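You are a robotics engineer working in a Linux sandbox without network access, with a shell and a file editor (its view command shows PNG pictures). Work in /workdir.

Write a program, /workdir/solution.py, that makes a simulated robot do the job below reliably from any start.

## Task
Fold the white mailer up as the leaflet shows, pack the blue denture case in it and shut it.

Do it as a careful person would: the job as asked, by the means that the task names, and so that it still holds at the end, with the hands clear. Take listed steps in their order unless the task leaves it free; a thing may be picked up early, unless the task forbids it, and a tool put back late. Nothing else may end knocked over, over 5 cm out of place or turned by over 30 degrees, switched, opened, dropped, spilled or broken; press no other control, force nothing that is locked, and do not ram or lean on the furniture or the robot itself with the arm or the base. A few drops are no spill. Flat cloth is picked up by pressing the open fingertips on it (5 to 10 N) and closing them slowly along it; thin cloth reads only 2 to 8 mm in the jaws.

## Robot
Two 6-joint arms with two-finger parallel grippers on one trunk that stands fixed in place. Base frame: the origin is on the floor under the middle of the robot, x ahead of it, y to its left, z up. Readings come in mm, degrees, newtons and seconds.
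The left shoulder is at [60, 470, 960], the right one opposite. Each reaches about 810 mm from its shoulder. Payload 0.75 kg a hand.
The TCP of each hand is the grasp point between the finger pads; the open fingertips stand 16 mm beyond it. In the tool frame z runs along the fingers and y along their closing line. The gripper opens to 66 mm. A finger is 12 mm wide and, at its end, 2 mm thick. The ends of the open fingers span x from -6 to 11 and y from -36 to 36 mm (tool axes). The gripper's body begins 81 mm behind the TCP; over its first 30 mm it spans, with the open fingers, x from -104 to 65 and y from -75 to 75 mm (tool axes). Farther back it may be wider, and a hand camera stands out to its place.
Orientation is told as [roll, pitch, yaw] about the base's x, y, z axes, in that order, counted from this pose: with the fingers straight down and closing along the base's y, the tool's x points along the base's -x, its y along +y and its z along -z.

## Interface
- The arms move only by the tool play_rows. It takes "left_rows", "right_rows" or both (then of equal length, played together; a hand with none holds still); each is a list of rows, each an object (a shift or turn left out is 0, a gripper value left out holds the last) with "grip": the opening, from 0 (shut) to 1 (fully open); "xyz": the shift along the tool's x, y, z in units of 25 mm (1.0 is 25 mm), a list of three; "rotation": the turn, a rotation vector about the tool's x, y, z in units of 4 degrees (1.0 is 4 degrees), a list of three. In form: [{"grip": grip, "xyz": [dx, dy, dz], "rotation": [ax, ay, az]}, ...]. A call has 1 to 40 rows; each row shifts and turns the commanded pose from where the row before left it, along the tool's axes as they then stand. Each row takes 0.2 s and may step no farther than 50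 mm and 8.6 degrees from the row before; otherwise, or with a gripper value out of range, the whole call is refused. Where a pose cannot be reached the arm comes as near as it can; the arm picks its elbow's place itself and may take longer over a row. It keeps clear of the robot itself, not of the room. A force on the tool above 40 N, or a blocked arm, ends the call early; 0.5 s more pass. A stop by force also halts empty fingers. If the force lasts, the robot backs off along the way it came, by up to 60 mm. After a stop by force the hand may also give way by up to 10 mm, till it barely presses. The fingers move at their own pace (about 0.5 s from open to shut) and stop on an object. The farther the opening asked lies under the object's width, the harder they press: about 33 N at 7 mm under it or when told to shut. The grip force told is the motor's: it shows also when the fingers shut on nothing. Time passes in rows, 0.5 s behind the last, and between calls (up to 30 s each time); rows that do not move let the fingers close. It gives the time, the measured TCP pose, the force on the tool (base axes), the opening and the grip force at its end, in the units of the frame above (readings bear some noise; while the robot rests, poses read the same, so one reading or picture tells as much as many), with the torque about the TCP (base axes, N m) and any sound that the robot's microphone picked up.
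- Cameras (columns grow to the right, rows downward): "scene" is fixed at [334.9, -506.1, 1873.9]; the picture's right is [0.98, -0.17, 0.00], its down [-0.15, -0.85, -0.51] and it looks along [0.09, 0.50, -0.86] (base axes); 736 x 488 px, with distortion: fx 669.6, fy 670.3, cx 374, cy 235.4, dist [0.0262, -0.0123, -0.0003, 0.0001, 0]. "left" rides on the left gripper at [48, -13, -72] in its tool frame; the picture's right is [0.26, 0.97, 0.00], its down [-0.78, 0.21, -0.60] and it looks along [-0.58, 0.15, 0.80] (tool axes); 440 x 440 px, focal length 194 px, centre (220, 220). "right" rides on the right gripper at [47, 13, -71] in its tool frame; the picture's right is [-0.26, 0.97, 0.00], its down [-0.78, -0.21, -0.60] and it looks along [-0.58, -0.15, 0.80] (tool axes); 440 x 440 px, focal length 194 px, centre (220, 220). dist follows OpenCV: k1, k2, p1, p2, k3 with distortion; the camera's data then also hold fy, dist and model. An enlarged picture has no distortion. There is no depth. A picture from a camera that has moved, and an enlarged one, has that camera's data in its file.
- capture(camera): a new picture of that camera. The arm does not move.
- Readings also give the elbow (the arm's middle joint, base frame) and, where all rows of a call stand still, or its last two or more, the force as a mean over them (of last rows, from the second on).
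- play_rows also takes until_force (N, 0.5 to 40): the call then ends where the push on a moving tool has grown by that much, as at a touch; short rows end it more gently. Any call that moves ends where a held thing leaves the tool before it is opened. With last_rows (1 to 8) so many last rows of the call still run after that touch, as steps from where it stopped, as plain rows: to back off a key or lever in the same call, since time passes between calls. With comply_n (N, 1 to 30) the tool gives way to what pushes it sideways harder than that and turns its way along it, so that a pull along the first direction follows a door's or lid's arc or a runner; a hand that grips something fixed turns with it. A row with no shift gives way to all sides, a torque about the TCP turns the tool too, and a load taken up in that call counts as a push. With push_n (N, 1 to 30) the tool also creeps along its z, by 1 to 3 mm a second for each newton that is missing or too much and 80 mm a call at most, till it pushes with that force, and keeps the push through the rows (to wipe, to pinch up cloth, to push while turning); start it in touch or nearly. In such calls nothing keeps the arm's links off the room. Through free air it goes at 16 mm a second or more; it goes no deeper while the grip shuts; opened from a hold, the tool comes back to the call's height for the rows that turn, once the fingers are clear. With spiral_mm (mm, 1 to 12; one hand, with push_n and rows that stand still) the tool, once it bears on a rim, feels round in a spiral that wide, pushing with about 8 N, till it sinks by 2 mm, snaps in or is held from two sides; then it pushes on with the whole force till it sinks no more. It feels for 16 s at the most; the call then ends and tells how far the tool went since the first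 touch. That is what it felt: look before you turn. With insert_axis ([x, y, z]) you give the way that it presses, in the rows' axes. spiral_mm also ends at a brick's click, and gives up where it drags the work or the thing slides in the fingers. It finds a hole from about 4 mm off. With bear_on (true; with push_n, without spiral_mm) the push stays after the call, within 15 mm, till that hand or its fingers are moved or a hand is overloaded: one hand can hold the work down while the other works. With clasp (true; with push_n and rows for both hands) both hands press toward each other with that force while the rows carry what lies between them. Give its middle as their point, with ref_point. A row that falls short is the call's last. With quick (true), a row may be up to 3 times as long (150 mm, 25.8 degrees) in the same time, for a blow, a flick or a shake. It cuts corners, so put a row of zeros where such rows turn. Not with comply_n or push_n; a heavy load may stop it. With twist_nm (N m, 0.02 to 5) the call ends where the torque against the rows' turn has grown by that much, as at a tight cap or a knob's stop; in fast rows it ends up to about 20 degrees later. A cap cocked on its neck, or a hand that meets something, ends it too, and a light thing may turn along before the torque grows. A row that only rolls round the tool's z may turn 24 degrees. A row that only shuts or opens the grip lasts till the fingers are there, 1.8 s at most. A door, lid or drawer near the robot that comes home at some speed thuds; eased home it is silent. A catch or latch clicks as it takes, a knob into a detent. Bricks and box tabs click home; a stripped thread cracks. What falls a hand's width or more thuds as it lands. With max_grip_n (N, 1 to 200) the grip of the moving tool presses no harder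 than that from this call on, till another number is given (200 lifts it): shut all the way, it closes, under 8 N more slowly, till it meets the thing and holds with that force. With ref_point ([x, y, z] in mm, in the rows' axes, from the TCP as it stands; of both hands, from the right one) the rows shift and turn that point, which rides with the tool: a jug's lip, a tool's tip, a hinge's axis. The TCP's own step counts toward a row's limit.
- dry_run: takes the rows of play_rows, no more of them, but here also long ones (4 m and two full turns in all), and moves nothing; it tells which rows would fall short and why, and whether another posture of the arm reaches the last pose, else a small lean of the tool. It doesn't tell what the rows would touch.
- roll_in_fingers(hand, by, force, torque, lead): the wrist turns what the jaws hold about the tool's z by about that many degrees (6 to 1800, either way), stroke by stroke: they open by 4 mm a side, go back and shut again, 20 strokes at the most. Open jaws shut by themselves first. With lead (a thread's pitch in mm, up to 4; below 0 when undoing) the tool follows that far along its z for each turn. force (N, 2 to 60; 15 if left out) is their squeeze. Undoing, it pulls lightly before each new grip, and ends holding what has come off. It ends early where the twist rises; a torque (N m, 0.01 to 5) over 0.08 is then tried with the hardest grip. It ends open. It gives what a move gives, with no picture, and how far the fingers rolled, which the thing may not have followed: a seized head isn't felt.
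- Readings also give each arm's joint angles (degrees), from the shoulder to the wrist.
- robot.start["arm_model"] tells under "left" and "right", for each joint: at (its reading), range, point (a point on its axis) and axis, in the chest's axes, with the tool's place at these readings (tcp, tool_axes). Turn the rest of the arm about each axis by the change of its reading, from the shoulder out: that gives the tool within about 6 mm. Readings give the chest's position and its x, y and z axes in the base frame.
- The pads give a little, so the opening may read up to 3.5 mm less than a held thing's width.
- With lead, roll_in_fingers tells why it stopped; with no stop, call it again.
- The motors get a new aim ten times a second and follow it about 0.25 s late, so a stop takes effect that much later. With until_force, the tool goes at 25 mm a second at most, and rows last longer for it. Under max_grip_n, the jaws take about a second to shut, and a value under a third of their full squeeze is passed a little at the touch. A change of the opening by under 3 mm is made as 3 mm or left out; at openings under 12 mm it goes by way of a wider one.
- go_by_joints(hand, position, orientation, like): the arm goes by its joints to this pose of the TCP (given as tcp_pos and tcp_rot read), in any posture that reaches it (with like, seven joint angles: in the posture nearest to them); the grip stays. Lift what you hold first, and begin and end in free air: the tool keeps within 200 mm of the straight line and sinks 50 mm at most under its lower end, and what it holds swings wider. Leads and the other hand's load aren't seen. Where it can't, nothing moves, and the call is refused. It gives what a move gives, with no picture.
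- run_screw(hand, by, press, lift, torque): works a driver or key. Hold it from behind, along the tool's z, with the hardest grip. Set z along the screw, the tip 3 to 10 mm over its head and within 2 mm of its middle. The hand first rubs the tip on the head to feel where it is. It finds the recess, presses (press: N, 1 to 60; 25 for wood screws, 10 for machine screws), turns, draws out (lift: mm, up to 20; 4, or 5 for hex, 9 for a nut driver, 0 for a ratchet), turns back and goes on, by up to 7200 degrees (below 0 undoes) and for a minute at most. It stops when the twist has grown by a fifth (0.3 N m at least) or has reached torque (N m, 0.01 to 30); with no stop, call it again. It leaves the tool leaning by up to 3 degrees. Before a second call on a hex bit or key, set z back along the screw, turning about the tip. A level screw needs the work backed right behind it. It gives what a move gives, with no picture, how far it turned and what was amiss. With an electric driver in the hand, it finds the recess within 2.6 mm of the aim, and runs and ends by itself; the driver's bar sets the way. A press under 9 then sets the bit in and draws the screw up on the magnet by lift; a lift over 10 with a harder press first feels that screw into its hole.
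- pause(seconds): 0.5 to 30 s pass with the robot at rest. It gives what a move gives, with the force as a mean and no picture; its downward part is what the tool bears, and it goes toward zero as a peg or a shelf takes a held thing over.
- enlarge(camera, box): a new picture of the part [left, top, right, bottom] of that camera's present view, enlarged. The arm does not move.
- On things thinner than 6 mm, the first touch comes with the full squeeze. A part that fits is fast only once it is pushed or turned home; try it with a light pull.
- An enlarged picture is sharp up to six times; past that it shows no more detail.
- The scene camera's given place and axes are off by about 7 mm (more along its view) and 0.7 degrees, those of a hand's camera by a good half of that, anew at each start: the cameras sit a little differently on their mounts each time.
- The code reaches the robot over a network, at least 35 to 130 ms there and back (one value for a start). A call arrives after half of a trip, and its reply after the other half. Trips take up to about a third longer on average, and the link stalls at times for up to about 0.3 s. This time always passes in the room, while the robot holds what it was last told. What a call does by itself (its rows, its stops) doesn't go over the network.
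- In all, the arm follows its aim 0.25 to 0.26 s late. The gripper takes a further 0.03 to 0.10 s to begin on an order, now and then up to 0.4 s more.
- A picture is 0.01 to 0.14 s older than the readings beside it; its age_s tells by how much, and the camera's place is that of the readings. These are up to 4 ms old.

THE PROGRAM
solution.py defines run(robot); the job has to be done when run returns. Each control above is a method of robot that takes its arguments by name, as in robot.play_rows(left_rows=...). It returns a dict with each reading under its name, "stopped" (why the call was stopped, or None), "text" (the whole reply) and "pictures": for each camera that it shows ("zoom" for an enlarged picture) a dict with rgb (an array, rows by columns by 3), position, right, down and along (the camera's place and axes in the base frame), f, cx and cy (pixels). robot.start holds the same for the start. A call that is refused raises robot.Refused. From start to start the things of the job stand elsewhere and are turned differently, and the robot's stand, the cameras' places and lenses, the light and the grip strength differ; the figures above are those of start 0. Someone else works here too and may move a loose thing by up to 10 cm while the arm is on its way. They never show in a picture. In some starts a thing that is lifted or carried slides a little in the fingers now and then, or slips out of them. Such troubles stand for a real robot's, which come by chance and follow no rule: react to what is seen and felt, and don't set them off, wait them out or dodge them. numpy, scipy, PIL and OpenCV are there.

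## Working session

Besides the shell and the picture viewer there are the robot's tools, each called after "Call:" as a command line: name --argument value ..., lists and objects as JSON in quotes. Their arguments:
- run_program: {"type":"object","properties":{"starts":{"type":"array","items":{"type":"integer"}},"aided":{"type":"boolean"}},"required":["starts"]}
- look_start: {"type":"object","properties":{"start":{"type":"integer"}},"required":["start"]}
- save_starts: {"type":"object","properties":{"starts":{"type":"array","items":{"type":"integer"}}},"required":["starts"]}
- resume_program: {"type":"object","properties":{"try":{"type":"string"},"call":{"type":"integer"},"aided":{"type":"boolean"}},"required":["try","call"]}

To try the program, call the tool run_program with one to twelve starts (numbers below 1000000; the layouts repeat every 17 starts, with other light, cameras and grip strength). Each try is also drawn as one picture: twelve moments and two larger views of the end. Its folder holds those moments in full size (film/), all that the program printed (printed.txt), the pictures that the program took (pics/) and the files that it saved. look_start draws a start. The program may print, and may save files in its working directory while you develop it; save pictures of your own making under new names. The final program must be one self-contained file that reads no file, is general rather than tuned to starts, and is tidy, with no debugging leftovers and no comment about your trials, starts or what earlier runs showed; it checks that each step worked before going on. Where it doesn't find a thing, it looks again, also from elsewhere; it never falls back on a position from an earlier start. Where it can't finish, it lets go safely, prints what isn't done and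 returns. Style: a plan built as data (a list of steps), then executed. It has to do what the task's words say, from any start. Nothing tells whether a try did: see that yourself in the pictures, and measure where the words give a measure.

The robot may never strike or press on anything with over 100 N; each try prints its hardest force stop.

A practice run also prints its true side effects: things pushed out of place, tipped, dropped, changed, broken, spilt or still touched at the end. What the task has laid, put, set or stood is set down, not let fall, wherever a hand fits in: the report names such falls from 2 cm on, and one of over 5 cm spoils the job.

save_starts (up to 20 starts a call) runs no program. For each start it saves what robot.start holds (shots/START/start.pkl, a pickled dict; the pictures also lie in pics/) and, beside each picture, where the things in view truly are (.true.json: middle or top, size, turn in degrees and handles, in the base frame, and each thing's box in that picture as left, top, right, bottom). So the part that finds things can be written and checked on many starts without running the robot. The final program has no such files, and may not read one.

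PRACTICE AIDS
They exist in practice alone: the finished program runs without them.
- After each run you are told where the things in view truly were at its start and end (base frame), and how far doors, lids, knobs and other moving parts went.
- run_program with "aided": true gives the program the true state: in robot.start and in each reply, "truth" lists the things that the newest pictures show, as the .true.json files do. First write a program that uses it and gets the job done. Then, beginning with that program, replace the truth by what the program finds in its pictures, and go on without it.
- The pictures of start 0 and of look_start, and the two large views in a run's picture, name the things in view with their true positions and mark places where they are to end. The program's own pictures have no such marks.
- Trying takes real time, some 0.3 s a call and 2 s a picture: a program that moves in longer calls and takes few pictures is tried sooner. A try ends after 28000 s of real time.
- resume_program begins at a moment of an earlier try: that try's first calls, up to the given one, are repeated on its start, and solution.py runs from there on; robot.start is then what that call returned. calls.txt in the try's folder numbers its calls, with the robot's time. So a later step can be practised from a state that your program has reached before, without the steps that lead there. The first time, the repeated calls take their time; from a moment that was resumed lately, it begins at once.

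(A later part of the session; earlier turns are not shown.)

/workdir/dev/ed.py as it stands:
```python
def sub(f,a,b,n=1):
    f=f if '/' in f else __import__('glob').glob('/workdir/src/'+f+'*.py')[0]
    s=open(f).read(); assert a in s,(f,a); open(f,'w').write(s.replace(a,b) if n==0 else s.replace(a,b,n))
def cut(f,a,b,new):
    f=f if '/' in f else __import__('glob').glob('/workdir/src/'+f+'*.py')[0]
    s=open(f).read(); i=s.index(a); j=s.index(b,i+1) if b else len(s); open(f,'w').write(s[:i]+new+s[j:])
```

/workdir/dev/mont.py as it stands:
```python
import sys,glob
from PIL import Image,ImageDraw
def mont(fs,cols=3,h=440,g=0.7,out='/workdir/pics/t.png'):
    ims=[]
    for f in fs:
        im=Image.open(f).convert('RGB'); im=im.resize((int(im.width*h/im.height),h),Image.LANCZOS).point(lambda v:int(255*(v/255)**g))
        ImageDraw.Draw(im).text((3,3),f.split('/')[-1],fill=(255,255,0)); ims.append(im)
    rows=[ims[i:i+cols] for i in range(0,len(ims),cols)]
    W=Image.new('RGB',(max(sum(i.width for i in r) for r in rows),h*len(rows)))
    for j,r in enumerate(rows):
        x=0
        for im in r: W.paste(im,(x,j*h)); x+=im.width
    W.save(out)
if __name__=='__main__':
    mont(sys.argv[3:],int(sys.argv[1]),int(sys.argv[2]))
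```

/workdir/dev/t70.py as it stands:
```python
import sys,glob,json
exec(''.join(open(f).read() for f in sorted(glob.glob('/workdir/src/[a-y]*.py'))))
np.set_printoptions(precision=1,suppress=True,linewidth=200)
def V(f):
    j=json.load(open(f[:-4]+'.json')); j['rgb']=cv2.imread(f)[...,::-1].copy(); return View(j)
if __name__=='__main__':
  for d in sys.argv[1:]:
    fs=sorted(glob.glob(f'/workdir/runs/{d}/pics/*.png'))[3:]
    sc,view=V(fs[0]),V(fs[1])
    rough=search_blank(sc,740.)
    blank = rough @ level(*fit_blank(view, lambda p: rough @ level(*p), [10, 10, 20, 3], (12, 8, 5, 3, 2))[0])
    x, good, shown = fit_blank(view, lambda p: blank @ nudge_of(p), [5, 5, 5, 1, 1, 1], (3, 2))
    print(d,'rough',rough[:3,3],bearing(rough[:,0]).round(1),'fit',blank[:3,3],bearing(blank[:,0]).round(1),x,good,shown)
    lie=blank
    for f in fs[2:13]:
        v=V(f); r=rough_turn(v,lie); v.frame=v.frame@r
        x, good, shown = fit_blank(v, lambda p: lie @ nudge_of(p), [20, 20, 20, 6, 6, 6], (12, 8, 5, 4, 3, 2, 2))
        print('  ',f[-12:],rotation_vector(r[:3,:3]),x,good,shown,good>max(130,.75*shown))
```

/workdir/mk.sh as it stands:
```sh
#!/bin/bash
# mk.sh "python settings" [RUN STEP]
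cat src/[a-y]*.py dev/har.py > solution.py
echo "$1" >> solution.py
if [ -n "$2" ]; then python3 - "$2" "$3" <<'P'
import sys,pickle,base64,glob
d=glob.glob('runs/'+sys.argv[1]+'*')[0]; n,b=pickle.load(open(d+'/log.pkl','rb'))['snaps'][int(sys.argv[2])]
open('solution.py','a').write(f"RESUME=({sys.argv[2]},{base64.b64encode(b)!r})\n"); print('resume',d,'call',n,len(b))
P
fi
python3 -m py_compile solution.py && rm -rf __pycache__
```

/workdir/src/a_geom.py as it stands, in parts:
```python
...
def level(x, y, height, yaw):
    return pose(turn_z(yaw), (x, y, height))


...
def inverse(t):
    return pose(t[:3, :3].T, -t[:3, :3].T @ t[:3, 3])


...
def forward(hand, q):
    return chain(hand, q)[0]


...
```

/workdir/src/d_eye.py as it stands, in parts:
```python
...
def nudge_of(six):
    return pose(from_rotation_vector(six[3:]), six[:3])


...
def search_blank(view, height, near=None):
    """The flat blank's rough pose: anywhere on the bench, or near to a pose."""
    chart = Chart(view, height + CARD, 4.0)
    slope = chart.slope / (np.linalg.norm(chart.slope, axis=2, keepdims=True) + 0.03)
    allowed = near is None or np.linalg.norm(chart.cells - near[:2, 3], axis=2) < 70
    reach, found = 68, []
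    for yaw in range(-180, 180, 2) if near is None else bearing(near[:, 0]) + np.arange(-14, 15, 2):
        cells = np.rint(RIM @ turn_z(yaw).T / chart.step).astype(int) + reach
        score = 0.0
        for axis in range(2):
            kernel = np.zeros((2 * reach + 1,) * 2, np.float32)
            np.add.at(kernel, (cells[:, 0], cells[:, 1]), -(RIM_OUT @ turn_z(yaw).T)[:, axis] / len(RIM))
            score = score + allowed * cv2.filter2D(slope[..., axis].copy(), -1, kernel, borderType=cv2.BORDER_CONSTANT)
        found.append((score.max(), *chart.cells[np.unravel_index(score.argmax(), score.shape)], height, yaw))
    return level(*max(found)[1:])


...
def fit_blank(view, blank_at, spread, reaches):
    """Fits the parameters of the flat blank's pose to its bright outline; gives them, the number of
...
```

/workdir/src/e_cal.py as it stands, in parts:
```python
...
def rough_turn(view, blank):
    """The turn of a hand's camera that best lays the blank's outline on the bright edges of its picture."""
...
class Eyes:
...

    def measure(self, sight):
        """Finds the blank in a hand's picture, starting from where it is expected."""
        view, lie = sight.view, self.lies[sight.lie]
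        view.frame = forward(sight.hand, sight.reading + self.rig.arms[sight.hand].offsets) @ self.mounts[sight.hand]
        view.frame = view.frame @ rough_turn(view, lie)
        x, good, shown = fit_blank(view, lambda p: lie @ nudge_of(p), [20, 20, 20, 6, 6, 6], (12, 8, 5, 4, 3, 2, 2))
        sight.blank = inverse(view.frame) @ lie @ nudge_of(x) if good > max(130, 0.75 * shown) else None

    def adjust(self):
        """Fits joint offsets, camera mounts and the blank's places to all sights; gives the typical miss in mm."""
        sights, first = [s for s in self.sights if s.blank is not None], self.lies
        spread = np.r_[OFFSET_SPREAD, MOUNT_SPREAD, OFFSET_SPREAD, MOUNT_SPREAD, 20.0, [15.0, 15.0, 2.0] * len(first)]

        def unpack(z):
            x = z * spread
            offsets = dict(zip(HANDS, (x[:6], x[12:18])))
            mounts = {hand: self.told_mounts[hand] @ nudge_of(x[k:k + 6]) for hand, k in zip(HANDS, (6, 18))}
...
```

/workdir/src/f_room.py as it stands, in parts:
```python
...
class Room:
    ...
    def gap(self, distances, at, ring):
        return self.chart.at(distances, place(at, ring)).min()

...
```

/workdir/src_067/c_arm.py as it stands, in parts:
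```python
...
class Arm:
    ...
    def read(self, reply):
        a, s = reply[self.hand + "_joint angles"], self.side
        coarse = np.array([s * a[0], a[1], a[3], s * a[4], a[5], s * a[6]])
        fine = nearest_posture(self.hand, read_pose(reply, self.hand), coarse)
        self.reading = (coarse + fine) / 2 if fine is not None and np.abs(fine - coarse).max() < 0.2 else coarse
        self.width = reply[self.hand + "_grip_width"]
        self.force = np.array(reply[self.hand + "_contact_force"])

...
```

```bash
cd /workdir && python3 - <<'P'
exec(open('dev/ed.py').read())
cut('e_cal','    def measure(self, sight):','    def adjust(self):','''    def measure(self, sight):
        """Finds the blank in a hand's picture, starting from where it is expected, or else from where the picture suggests it."""
        view, lie = sight.view, self.lies[sight.lie]
        frame = forward(sight.hand, sight.reading + self.rig.arms[sight.hand].offsets) @ self.mounts[sight.hand]
        for seeking in (False, True):
            view.frame = frame
            guess = search_blank(view, lie[2, 3], lie) if seeking else lie
            view.frame = frame @ rough_turn(view, guess)
            x, good, shown = fit_blank(view, lambda p: guess @ nudge_of(p), [20, 20, 20, 6, 6, 6], (12, 8, 5, 4, 3, 2, 2))
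            if good > max(130, 0.75 * shown):
                sight.blank = inverse(view.frame) @ guess @ nudge_of(x)
                return

''')
sub('d_eye','axis=2) < 70','axis=2) < 100')
P
nproc; cat > dev/t71.py <<'P'
__name__='x'; exec(open('/workdir/dev/t70.py').read())
import time,os
cv2.setNumThreads(1)
def meas(v,lie,ways=(False,True)):
    for seeking in ways:
        v.frame=v.told
        guess = search_blank(v, lie[2, 3], lie) if seeking else lie
        v.frame = v.told @ rough_turn(v, guess)
        x, good, shown = fit_blank(v, lambda p: guess @ nudge_of(p), [20, 20, 20, 6, 6, 6], (12, 8, 5, 4, 3, 2, 2))
        if good > max(130, 0.75 * shown): return inverse(v.frame) @ guess @ nudge_of(x)
for d in sys.argv[1:]:
    fs=sorted(glob.glob(f'/workdir/runs/{d}/pics/*.png'))[3:]
    sc,view=V(fs[0]),V(fs[1]); rough=search_blank(sc,740.)
    lie = rough @ level(*fit_blank(view, lambda p: rough @ level(*p), [10, 10, 20, 3], (12, 8, 5, 3, 2))[0])
    vs=[V(f) for f in fs[2:] if 'left' in f[-9:] or 'right' in f[-10:]][:22]
    old=[meas(v,lie,(False,)) for v in vs]; base=[o if o is not None else meas(v,lie,(True,)) for v,o in zip(vs,old)]
    seen=np.median([(v.told@b)[:3,3] for v,b in zip(vs,base) if b is not None],0)
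    a=np.random.default_rng(len(d)+int(d[-2:])).uniform(0,6.3); off=lie.copy(); off[:2,3]=seen[:2]+65*np.array([np.cos(a),np.sin(a)])
    t0=time.process_time(); got=[meas(v,off) for v in vs]
    n=lambda L:(sum(x is not None for x in L[:11]),sum(x is not None for x in L[11:]))
    bad=[round(gap(g,b)[0],1) for g,b in zip(got,base) if g is not None and b is not None and gap(g,b)[0]>2]
    print(d,'lie off',(lie[:3,3]-seen),'old',n(old),'new',n(base),'65mm off',n(got),'differ',bad,'cpu',round(time.process_time()-t0),flush=True)
P
ls runs | grep -E "^07[56]" | xargs -P 4 -n 5 python3 dev/t71.py
```

```text
2
076_start1020 lie off [-4.4  8.  12.7] old (11, 11) new (11, 11) 65mm off (8, 11) differ [np.float64(2.8)] cpu 10
075_start1018 lie off [ -2.  -12.7   2.2] old (11, 11) new (11, 11) 65mm off (10, 11) differ [] cpu 11
075_start1007 lie off [9.8 2.4 8.5] old (11, 11) new (11, 11) 65mm off (8, 11) differ [np.float64(6.1)] cpu 11
076_start1031 lie off [-17.7 -15.9   3.6] old (7, 9) new (11, 11) 65mm off (10, 11) differ [] cpu 10
076_start1022 lie off [  9.2 -12.6   4.7] old (11, 11) new (11, 11) 65mm off (11, 11) differ [] cpu 10
075_start1008 lie off [ 1.4 -8.2  4.4] old (11, 11) new (11, 11) 65mm off (11, 8) differ [] cpu 11
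075_start1019 lie off [ 4.3 -5.7 15.6] old (11, 11) new (11, 11) 65mm off (9, 10) differ [np.float64(4.8)] cpu 11
076_start1034 lie off [-1.1  8.5 10.9] old (11, 11) new (11, 11) 65mm off (11, 10) differ [] cpu 11
076_start1023 lie off [ 8.4  4.6 13.4] old (10, 9) new (10, 10) 65mm off (10, 10) differ [] cpu 10
075_start1013 lie off [ -8.9  -3.5 -12. ] old (11, 11) new (11, 11) 65mm off (9, 11) differ [] cpu 10
075_start1021 lie off [-11.8 -15.5   5.3] old (10, 11) new (11, 11) 65mm off (9, 11) differ [] cpu 10
076_start2010 lie off [ 1.6 -8.4 -3.4] old (10, 11) new (10, 11) 65mm off (10, 11) differ [] cpu 11
076_start1026 lie off [-10.4  11.8  -3.2] old (11, 11) new (11, 11) 65mm off (11, 10) differ [np.float64(4.5)] cpu 10
076_start2018 lie off [-5.1 12.9 -4.8] old (10, 11) new (11, 11) 65mm off (11, 11) differ [] cpu 9
075_start1015 lie off [-12.2  16.3   3.7] old (9, 11) new (11, 11) 65mm off (10, 10) differ [] cpu 11
075_start1027 lie off [-1.1  1.7 -0.1] old (11, 11) new (11, 11) 65mm off (11, 11) differ [] cpu 11
076_start1029 lie off [ -1.1   0.4 -11.4] old (11, 11) new (11, 11) 65mm off (9, 10) differ [] cpu 11
075_start1028 lie off [-13.2  -2.   -9.1] old (10, 10) new (10, 11) 65mm off (9, 10) differ [] cpu 9
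075_start1016 lie off [ -6.4  -9.6 -11. ] old (8, 11) new (10, 11) 65mm off (10, 11) differ [] cpu 11
076_start2021 lie off [-41.4  27.7   0.5] old (1, 0) new (10, 8) 65mm off (10, 8) differ [] cpu 10
```

```bash
cd /workdir && ./mk.sh "USE_TRUTH=False" && python3 - <<'P'
import glob,cv2,numpy as np
rows=[]
for d in sorted(glob.glob('runs/076_*'))[:9]:
    z=sorted(glob.glob(d+'/pics/*zoom.png'))
    t=[]
    for f in (z[-7],z[-3],z[-1]):
        im=cv2.resize(cv2.imread(f),(250,166),interpolation=cv2.INTER_AREA); cv2.putText(im,d[-4:]+' '+f[-12:-9],(4,16),0,.5,(0,255,255),1); t.append(im)
    rows.append(np.vstack(t))
rows.append(rows[0]*0)
cv2.imwrite('pics/t.png',np.vstack([np.hstack(rows[:5]),np.hstack(rows[5:])]))
P
```

```text
(no output)
```

View /workdir/pics/t.png

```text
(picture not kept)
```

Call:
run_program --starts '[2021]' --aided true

```text
start 2021: the program ran to its end; ended at 1242 s after 684 calls; force stops 0; side effects: none; picture: runs/077_start2021/film.png
truly, at the start (base frame, mm): white mailer middle [378.0, -49.0, 741.0], turned -112.0 degrees; blue denture case middle [407.0, -329.0, 754.0], turned 130.0 degrees; white mailer inside top [382.0, -50.0, 743.0], turned -112.0 degrees; white mailer front wall middle [306.0, -20.0, 741.0], turned to 0.0 degrees (shut 90.0, open 0.0); white mailer left front ear middle [342.0, 70.0, 741.0], turned to -0.0 degrees (shut 90.0, open 0.0); white mailer left outer wall middle [417.0, 49.0, 741.0], turned to -0.0 degrees (shut 90.0, open 0.0); white mailer left wall top middle [428.0, 77.0, 741.0], turned to -0.0 degrees (shut 90.0, open 0.0); white mailer back wall middle [451.0, -78.0, 741.0], turned to -0.0 degrees (shut 90.0, open 0.0); white mailer left back ear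 middle [485.0, 13.0, 741.0], turned to 0.0 degrees (shut 90.0, open 0.0); white mailer right front ear middle [271.0, -111.0, 741.0], turned to -0.0 degrees (shut 90.0, open 0.0); white mailer left inner wall middle [438.0, 104.0, 741.0], turned to -0.0 degrees (shut 90.0, open 0.0); white mailer right outer wall middle [339.0, -146.0, 741.0], turned to -0.0 degrees (shut 90.0, open 0.0); white mailer right wall top middle [328.0, -174.0, 741.0], turned to -0.0 degrees (shut 90.0, open 0.0); white mailer right back ear middle [413.0, -167.0, 741.0], turned to 0.0 degrees (shut 90.0, open 0.0); white mailer lid middle [521.0, -106.0, 741.0], turned to -0.0 degrees (shut 90.0, open 0.0); white mailer right inner wall middle [318.0, -201.0, 741.0], turned to -0.0 degrees (shut 90.0, open 0.0)
truly, at the end (base frame, mm): white mailer middle [384.0, 53.0, 741.0], turned -79.0 degrees; blue denture case middle [383.0, 67.0, 757.0], turned 8.0 degrees; white mailer inside top [388.0, 54.0, 743.0], turned -79.0 degrees; flask bottom middle [304.0, -510.0, 754.0], turned -90.0 degrees; flask middle middle [394.0, -510.0, 750.0], turned -90.0 degrees; flask bottom middle [304.0, -635.0, 754.0], turned -90.0 degrees; flask middle middle [394.0, -635.0, 750.0], turned -90.0 degrees; flask lid middle [484.0, -510.0, 745.0], turned -90.0 degrees; white mailer left wall top middle [370.0, 127.0, 794.0], turned to 94.1 degrees (shut 90.0, open 0.0); flask lid middle [484.0, -635.0, 745.0], turned -90.0 degrees; white mailer left outer wall middle [369.0, 130.0, 768.0], turned to 89.5 degrees (shut 90.0, open 0.0); white mailer left lid wing middle [372.0, 119.0, 773.0], turned to 90.5 degrees (shut 90.0, open 0.0); white mailer left inner wall middle [370.0, 123.0, 768.0], turned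 to 85.1 degrees (shut 90.0, open 0.0); white mailer left front ear middle [341.0, 121.0, 767.0], turned to 89.4 degrees (shut 90.0, open 0.0); white mailer left back ear middle [398.0, 133.0, 766.0], turned to 89.4 degrees (shut 90.0, open 0.0); white mailer lid middle [385.0, 54.0, 792.0], turned to 91.4 degrees (shut 90.0, open 0.0)
truly, parts that move: white mailer front wall turns from 90 (shut) to 0 (open) degrees: 0 at the start, 0 to 139.2 on the way, 89.3 at the end; white mailer left front ear turns from 90 (shut) to 0 (open) degrees: -0 at the start, -9.4 to 155.7 on the way, 89.4 at the end; white mailer left outer wall turns from 90 (shut) to 0 (open) degrees: -0 at the start, -0 to 90.6 on the way, 89.5 at the end; white mailer left wall top turns from 90 (shut) to 0 (open) degrees: -0 at the start, -0.1 to 94.8 on the way, 94.1 at the end; white mailer back wall turns from 90 (shut) to 0 (open) degrees: -0 at the start, -0 to 138.6 on the way, 91.1 at the end; white mailer left back ear turns from 90 (shut) to 0 (open) degrees: 0 at the start, -5.8 to 149.4 on the way, 89.4 at the end; white mailer right front ear turns from 90 (shut) to 0 (open) degrees: -0 at the start, -9.4 to 154 on the way, 89.4 at the end; white mailer left inner wall turns from 90 (shut) to 0 (open) degrees: -0 at the start, -0 to 111.2 on the way, 85.1 at the end
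                                                                                                                                                                                                                                                                                                                                                                                                                                                                                                                                                                                                                                                                                                                                                                                                                                                                                                                                                                                                                                                                                                                                                                                                                                                                                                                                                                                                                                                                                                                                                                                                                                                                                                                                                                                                                                                                                                                                                                                                                                                                                                                                                                                                                                                                                                                                                                                                                       
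0@0 1@2 2@56 3@59() 4@60(4,4) 5@110 6@143 7@168(E,E,7) 8@226 9@248 10@260 11@311 12@360 13@420 14@472 15@512 16@534 17@558(9,17) 18@611 19@647 | calls 684 t 1242 cpu 106 |
```

```bash
cd /workdir; for d in runs/06[0-9]* runs/07[1-7]*; do [ -f $d/log.pkl ] && grep -H " play shut_lid" $d/printed.txt | tail -1 | sed -E 's/runs.//; s/.printed.txt//; s/ r:e.*w[0-9]+//' | cut -c1-110; done; grep -E "==== 19" -A60 runs/061_start2/printed.txt | grep "play shut_lid" | cut -c1-150; grep -n "pressed" src/*.py; sed -n '/==== 1 /,/==== 3 /p' runs/077_start2021/printed.txt | grep -E "cal |room|err"; ls runs/076_start1026/pics/*zoom.png | tail -12 | xargs -n1 basename | tr '\n' ' '; python3 dev/mont.py 4 200 $(ls runs/076_start1026/pics/*zoom.png | tail -12 | head -4) $(ls runs/076_start1034/pics/*zoom.png | tail -12 | head -4)
```

```text
060_start14:[689] 1231s play shut_lid l:e[-3.1  0.9 -3. ] F[ 4.  2. 14.] w66 rfe=89
060_start3:[647] 1112s play shut_lid l:e[-2.2 -0.5 -2.2] F[ 7.  3. 15.] w66 rbe=89
060_start8:[704] 1228s play shut_lid l:e[-2.4 -1.9 -4.7] F[ 3.  2. 15.] w66 
061_start0:[725] 1266s play shut_lid l:e[-3.1 -2.3 -3.1] F[ 6.  3. 13.] w66 
061_start4:[646] 1169s play shut_lid l:e[-2.5 -2.5 -2.8] F[ 7.  5. 15.] w66 
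061_start9:[756] 1315s play shut_lid l:e[-0.2  0.1 -1.5] F[ 4.  4. 15.] w66 
062_start18:[779] 1311s play shut_lid lid=91
062_start19:[822] 1310s play shut_lid lid=91
062_start22:[792] 1358s play shut_lid l:e[-3.1 -1.7 -5.2] F[ 4.  2. 16.] w66 
062_start27:[706] 1232s play shut_lid lid=91 M=(388,51,741,-79,0) C=(388,56,757,-178,0)
062_start29:[697] 1179s play shut_lid lid=91
062_start30:[850] 1402s play shut_lid l:e[-1.7 -1.1 -2.9] F[ 6.  4. 15.] w66 
062_start33:[764] 1350s play shut_lid l:e[-2.6  0.4 -3.4] F[ 6.  4. 15.] w66 
063_start23:[677] 1170s play shut_lid M=(395,62,741,-79,0) C=(397,72,757,180,0)
064_start24:[674] 1213s play shut_lid l:e[-2.2 -0.7 -2.1] F[ 8.  4. 18.] w66 M=(391,54,741,-79,0)
066_start35:[647] 1186s play shut_lid 
066_start36:[666] 1168s play shut_lid 
066_start41:[642] 1108s play shut_lid 
066_start45:[654] 1175s play shut_lid lid=92 tuck=88 M=(382,54,741,-79,0)
067_start47:[695] 1232s play shut_lid l:e[-3.  -1.5 -3.6] F[ 5.  3. 17.] w66 
067_start50:[671] 1189s play shut_lid 
067_start56:[686] 1204s play shut_lid l:e[-4.5 -4.3 -5. ] F[2. 2. 9.] w66 lid=91 tuck=88 M=(393,61,741,-78,0)
067_start57:[660] 1158s play shut_lid lid=91 rbe=89
067_start63:[696] 1244s play shut_lid lid=91 C=(397,47,757,-174,0)
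067_start66:[692] 1261s play shut_lid l:e[-0.8 -0.9 -2.5] F[ 6.  2. 15.] w66 lid=91
068_start47:[893] 1526s play shut_lid l:e[-1.3 -1.4 -3.7] F[ 3.  2. 15.] w66 
071_start1004:[659] 1192s play shut_lid l:e[-3.3 -1.3 -3.2] F[ 5.  5. 15.] w66 C=(395,58,757,178,0)
071_start1010:[724] 1313s play shut_lid C=(391,63,757,1,0)
071_start1011:[839] 1453s play shut_lid 
074_start1004:[654] 1266s play shut_lid C=(390,59,757,-170,0)
077_start2021:[679] 1232s play shut_lid 
src/g_job.py:59:        self.pressed, self.clicks_before = set(), dict.fromkeys(HANDS, 0)
src/h_steps.py:276:    bench.pressed.discard(hand)
src/h_steps.py:320:    bench.pressed.add(hand)
src/i_plan.py:113:    return is_locked(bench.angles, hand) and hand in bench.pressed
   cal 19 1 [376.6 -49.5 739.6] -112.3 [-1.4  0.5 -0.7  3.2 -0.3  3.2] [-0.3 -0.3  0.2  0.5  0.7 -0.6]
    case err [1.5 1.7] -1
   room [371.1 126.8] 179.5 [388.  52.]
643_zoom.png 649_zoom.png 672_zoom.png 675_zoom.png 681_zoom.png 710_zoom.png 712_zoom.png 719_zoom.png 747_zoom.png 749_zoom.png 756_zoom.png 784_zoom.png 
```

View /workdir/pics/t.png

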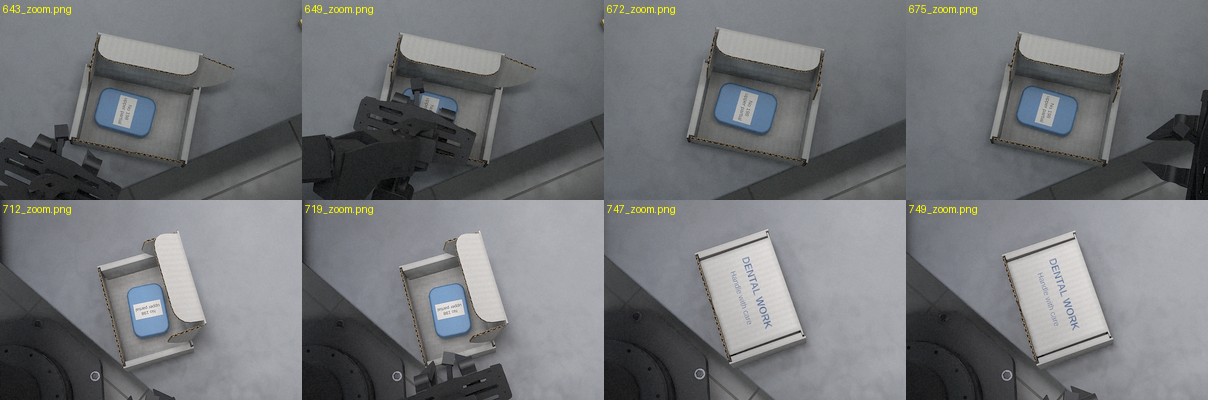

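```bash
cd /workdir && ls && wc -l src/*.py && cat src/i_plan.py
```

```text
dev
dump.py
final_v1.py
final_v2.py
geo.py
mk.sh
pics
rect.py
runs
shots
solution.py
src
src_067
start0
   262 src/a_geom.py
   102 src/b_model.py
   247 src/c_arm.py
   253 src/d_eye.py
   208 src/e_ashape.py
   187 src/e_cal.py
   174 src/f_room.py
   243 src/g_job.py
   635 src/h_steps.py
   248 src/i_plan.py
  2559 total


# ---------------------------------------------------------------- getting to know the bench

def park_arms(bench):
    """Each arm gets the resting place from which it hides the least of the bench."""
    for hand, arm in bench.rig.arms.items():
        swings = (25, 10, -10, -30, -50) if hand == "right" else (25, 10, 0)
        options = [np.r_[arm.side * swing, arm.home[1:]] for swing in swings]
        arm.home = options[np.argmin([bench.eyes.hidden_share(hand, q, BENCH_HEIGHT) + 0.01 * k for k, q in enumerate(options)])]
        bench.rig.jump(hand, arm.home)


def locate_blank(bench):
    """Finds the mailer while it is flat; gives the number of the place where it lies."""
    for view in bench.lookouts():
        lie = bench.eyes.find_blank(view)
        if lie is not None:
            return lie
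    raise Failure("the flat mailer is not to be seen")


def locate_mailer(bench):
    """Finds the mailer in any state: near where it was, or else anywhere on the bench."""
    if bench.attempt(bench.look):
        return
    for view in bench.lookouts():
        places = Likeness(view).places(level(*MIDDLE, bench.box[2, 3], 0), bench.angles, 240.0, 180.0, 6.0)
        if any(bench.attempt(bench.look, at) for at in places[:2]):
            return
    raise Failure("the mailer is not to be seen")


def locate_case(bench):
    if bench.case_seen_at == bench.rig.calls:
        return
    for view in bench.lookouts():
        rough = None if view.on_hand else find_case(view, bench.box[2, 3])[0]
        if bench.see_case(view if rough is None else bench.eyes.close_up(place(rough, CASE_HULL), 70.0)):
            return
    raise Failure("the case is not to be seen")


def calibrate(bench, count):
    """Each hand looks at the flat blank from many sides; that tells how its joints and its camera truly stand."""
    eyes, rig = bench.eyes, bench.rig
    lie = locate_blank(bench)
    bench.box = eyes.lies[lie]
    for hand in HANDS:
        for _ in range(3):
            sights = []
            for q in eyes.viewpoints(hand, eyes.lies[lie], count, len(eyes.sights)):
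                rig.sweep(hand, q, 0)
                sights.append(Sight(hand, rig.arms[hand].reading, eyes.hand_view(hand), lie))
                eyes.measure(sights[-1])
            bench.rest(hand)
            sights, lie = [sight for sight in sights if sight.blank is not None], locate_blank(bench)
            eyes.sights += [sight for sight in sights if sight.lie == lie]
            if sum(sight.lie == lie and sight.hand == hand for sight in eyes.sights) >= 0.6 * count:
                break
        else:
            raise Failure(f"the {hand} hand's camera does not find the mailer")
    if eyes.adjust() > 2.0:
        raise Failure("the cameras do not agree")
    eyes.place_scene()
    bench.box = eyes.lies[lie]


def survey(bench):
    eyes = bench.eyes
    for sight in eyes.sights:
        sight.view.frame = eyes.lies[sight.lie] @ inverse(sight.blank)
    locate_case(bench)
    scene = eyes.overview()
    edge = find_bench_edge([sight.view for sight in eyes.sights] + [scene], bench.box)
    if edge is None:
        raise Failure("the bench's edge is not to be seen")
    bench.room = Room(scene, edge, bench.box, bench.case)


# ---------------------------------------------------------------- checking the steps

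def case_is_clear(bench):
    locate_case(bench)
    return bench.room.gap(bench.room.work_zone(bench.box), bench.case, CASE_RING) > 3 and in_reach(bench.case, -12)


def overhangs(bench):
    off = inverse(bench.room.overhang) @ bench.box
    return abs(off[0, 3]) < 18 and abs(off[1, 3]) < 7 and abs(bearing(off[:, 0])) < 4.5


def is_near(bench, goal, far, turned):
    return (np.array(gap(bench.box, goal)) < (far, turned)).all()


def is_aslant(bench):
    return is_near(bench, bench.room.slant, 32, 9)


def is_at_work(bench):
    """Once the lid hangs over the front wall, the mailer stays where it is."""
    return is_near(bench, bench.room.work, 15, 7) or bench.angles["lid"] > 20


def folded(least, *creases):
    def check(bench, *_):
        return all(bench.angles[crease] > least for crease in creases)
    return check


def side_is_home(bench, hand):
    return is_locked(bench.angles, hand) and hand in bench.pressed


def is_packed(bench):
    locate_case(bench)
    return bench.in_box(bench.case)


def lies_within(*half_size):
    def check(bench):
        return is_packed(bench) and (np.abs(place(inverse(bench.box) @ bench.case, CASE_RING)[:, :2] - CASE_MIDDLE) < half_size).all()
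    return check


def tuck_is_ready(bench):
    """Folding the tuck also bends the lid back, which the wings need to pass over the side walls."""
    return folded(52, "tuck")(bench) and bench.angles["lid"] < -2


def is_shut(bench):
    return bench.angles["lid"] > 86 and bench.angles["tuck"] > 70


# ---------------------------------------------------------------- the plan

@dataclass
class Step:
    """Something to do until its check holds; a step with no check is done once it has run through.
    The steps that it needs are checked before each try, and done again if need be; twice over, as one may undo another."""
    name: str
    act: object
    check: object = None
    arguments: tuple = ()
    needs: tuple = ()
    tries: int = 4


CLEAR = Step("slide the case out of the way", clear_case, case_is_clear)
OVERHANG = Step("slide the mailer to the bench's edge", lambda bench: slide_blank(bench, bench.room.overhang), overhangs,
                needs=(CLEAR,), tries=8)
ASLANT = Step("turn the lid toward the left hand", lambda bench: carry_to(bench, bench.room.slant), is_aslant)
AT_WORK = Step("set the mailer between the hands", lambda bench: carry_to(bench, bench.room.work), is_at_work)
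PACKED = Step("pack the case", pack_case, is_packed, needs=(AT_WORK,), tries=12)
TUCK = Step("fold the tuck", fold_tuck, tuck_is_ready, needs=(AT_WORK,))
ALONG = Step("turn the case along the box", turn_case, lies_within(56, 38), needs=(PACKED, AT_WORK), tries=6)
CLEAR_OF_FLAPS = replace(ALONG, check=lies_within(60, 41))

PLAN = [
    Step("park the arms", park_arms),
    Step("calibrate on the flat mailer", calibrate, None, (11,)),
    Step("survey the bench", survey),
    CLEAR,
    OVERHANG,
    Step("calibrate at the place of work", calibrate, None, (6,)),
    Step("fold the front wall up", fold_front, folded(70, "front"), needs=(CLEAR, OVERHANG)),
    Step("raise the back wall", raise_back, folded(30, "back"), needs=(ASLANT,)),
    Step("fold the back wall up", fold_back, folded(72, "back"), needs=(ASLANT,)),
    AT_WORK,
    Step("fold the left ears in", fold_ears, folded(72, "left back ear", "left front ear"), ("left",), (AT_WORK,)),
    Step("fold the right ears in", fold_ears, folded(72, "right back ear", "right front ear"), ("right",), (AT_WORK,)),
    Step("roll the left wall over its ears", fold_side, side_is_home, ("left",), (AT_WORK,)),
    Step("roll the right wall over its ears", fold_side, side_is_home, ("right",), (AT_WORK,)),
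    TUCK,
    PACKED,
    ALONG,
    Step("fold the left wing", fold_wing, folded(70, "left wing"), ("left",), (AT_WORK, TUCK, CLEAR_OF_FLAPS)),
    Step("fold the right wing", fold_wing, folded(70, "right wing"), ("right",), (AT_WORK, TUCK, CLEAR_OF_FLAPS)),
    Step("shut the lid", shut_lid, is_shut, needs=(AT_WORK,)),
]


def free_hand(bench, hand):
    """Lets go and draws the hand back the way it points. If the mailer comes along, it is put back for another try."""
    rig, arm = bench.rig, bench.rig.arms[hand]
    tool, back = arm.tool, bench.backward(arm.tool)
    holding = arm.opening < arm.width - 1.5
    for opening in (min(63, arm.width + 14) if holding else arm.width, 0, 12, 66):
        bench.attempt(rig.move, hand, Way(tool), Way(tool, opening=opening), Way(tool), max_grip_n=200)
        seen = bench.attempt(bench.look)
        bench.attempt(bench.withdraw, hand, [35 * back], rest=False)
        if not seen or bench.attempt(bench.confirm, 14):
            break
        bench.attempt(rig.move, hand, Way(tool, pace=12.0))
    for offsets in ([25 * back, 40 * back + (0, 0, 40)], [(0, 0, 70)]):
        if bench.attempt(bench.withdraw, hand, offsets, rest=False):
            break


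def let_go(bench):
    """Puts back what is carried, frees the hands, the one that holds the mailer down last, and takes them to rest."""
    if bench.taken_from is not None and holds_case(bench, "right"):
        bench.attempt(put_case_back, bench)
    bench.taken_from, springing = None, list(bench.unsure)
    for hand in sorted(bench.busy, key=lambda hand: bench.rig.arms[hand].force[2]):
        free_hand(bench, hand)
    bench.busy, bench.unsure = set(), springing
    for hand, arm in bench.rig.arms.items():
        bench.attempt(bench.rest, hand)
        bench.attempt(bench.rig.jump, hand, arm.home)


def is_done(bench, step):
    locate_mailer(bench)
    return step.check(bench, *step.arguments)


def carry_out(bench, step):
    """Does a step, and again where it has not worked; gives None or what went wrong last."""
    trouble = None
    for tries in range(step.tries + 1):
        try:
            if step.check and is_done(bench, step):
                return None
            if tries < step.tries:
                for need in 2 * step.needs:
                    if carry_out(bench, need):
                        return "could not " + need.name
                step.act(bench, *step.arguments)
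                if not step.check:
                    return None
                trouble = "it did not hold"
        except bench.troubles as error:
            trouble = str(error)
            print(f"{step.name}: {trouble}")
            let_go(bench)
    return trouble


def run(robot):
    bench = Bench(robot)
    for index, step in enumerate(PLAN):
        trouble = carry_out(bench, step)
        if trouble:
            print(f"Stopped ({trouble}). Not done: " + "; ".join(rest.name for rest in PLAN[index:]) + ".")
            return
    print("The mailer is folded, packed and shut.")
```

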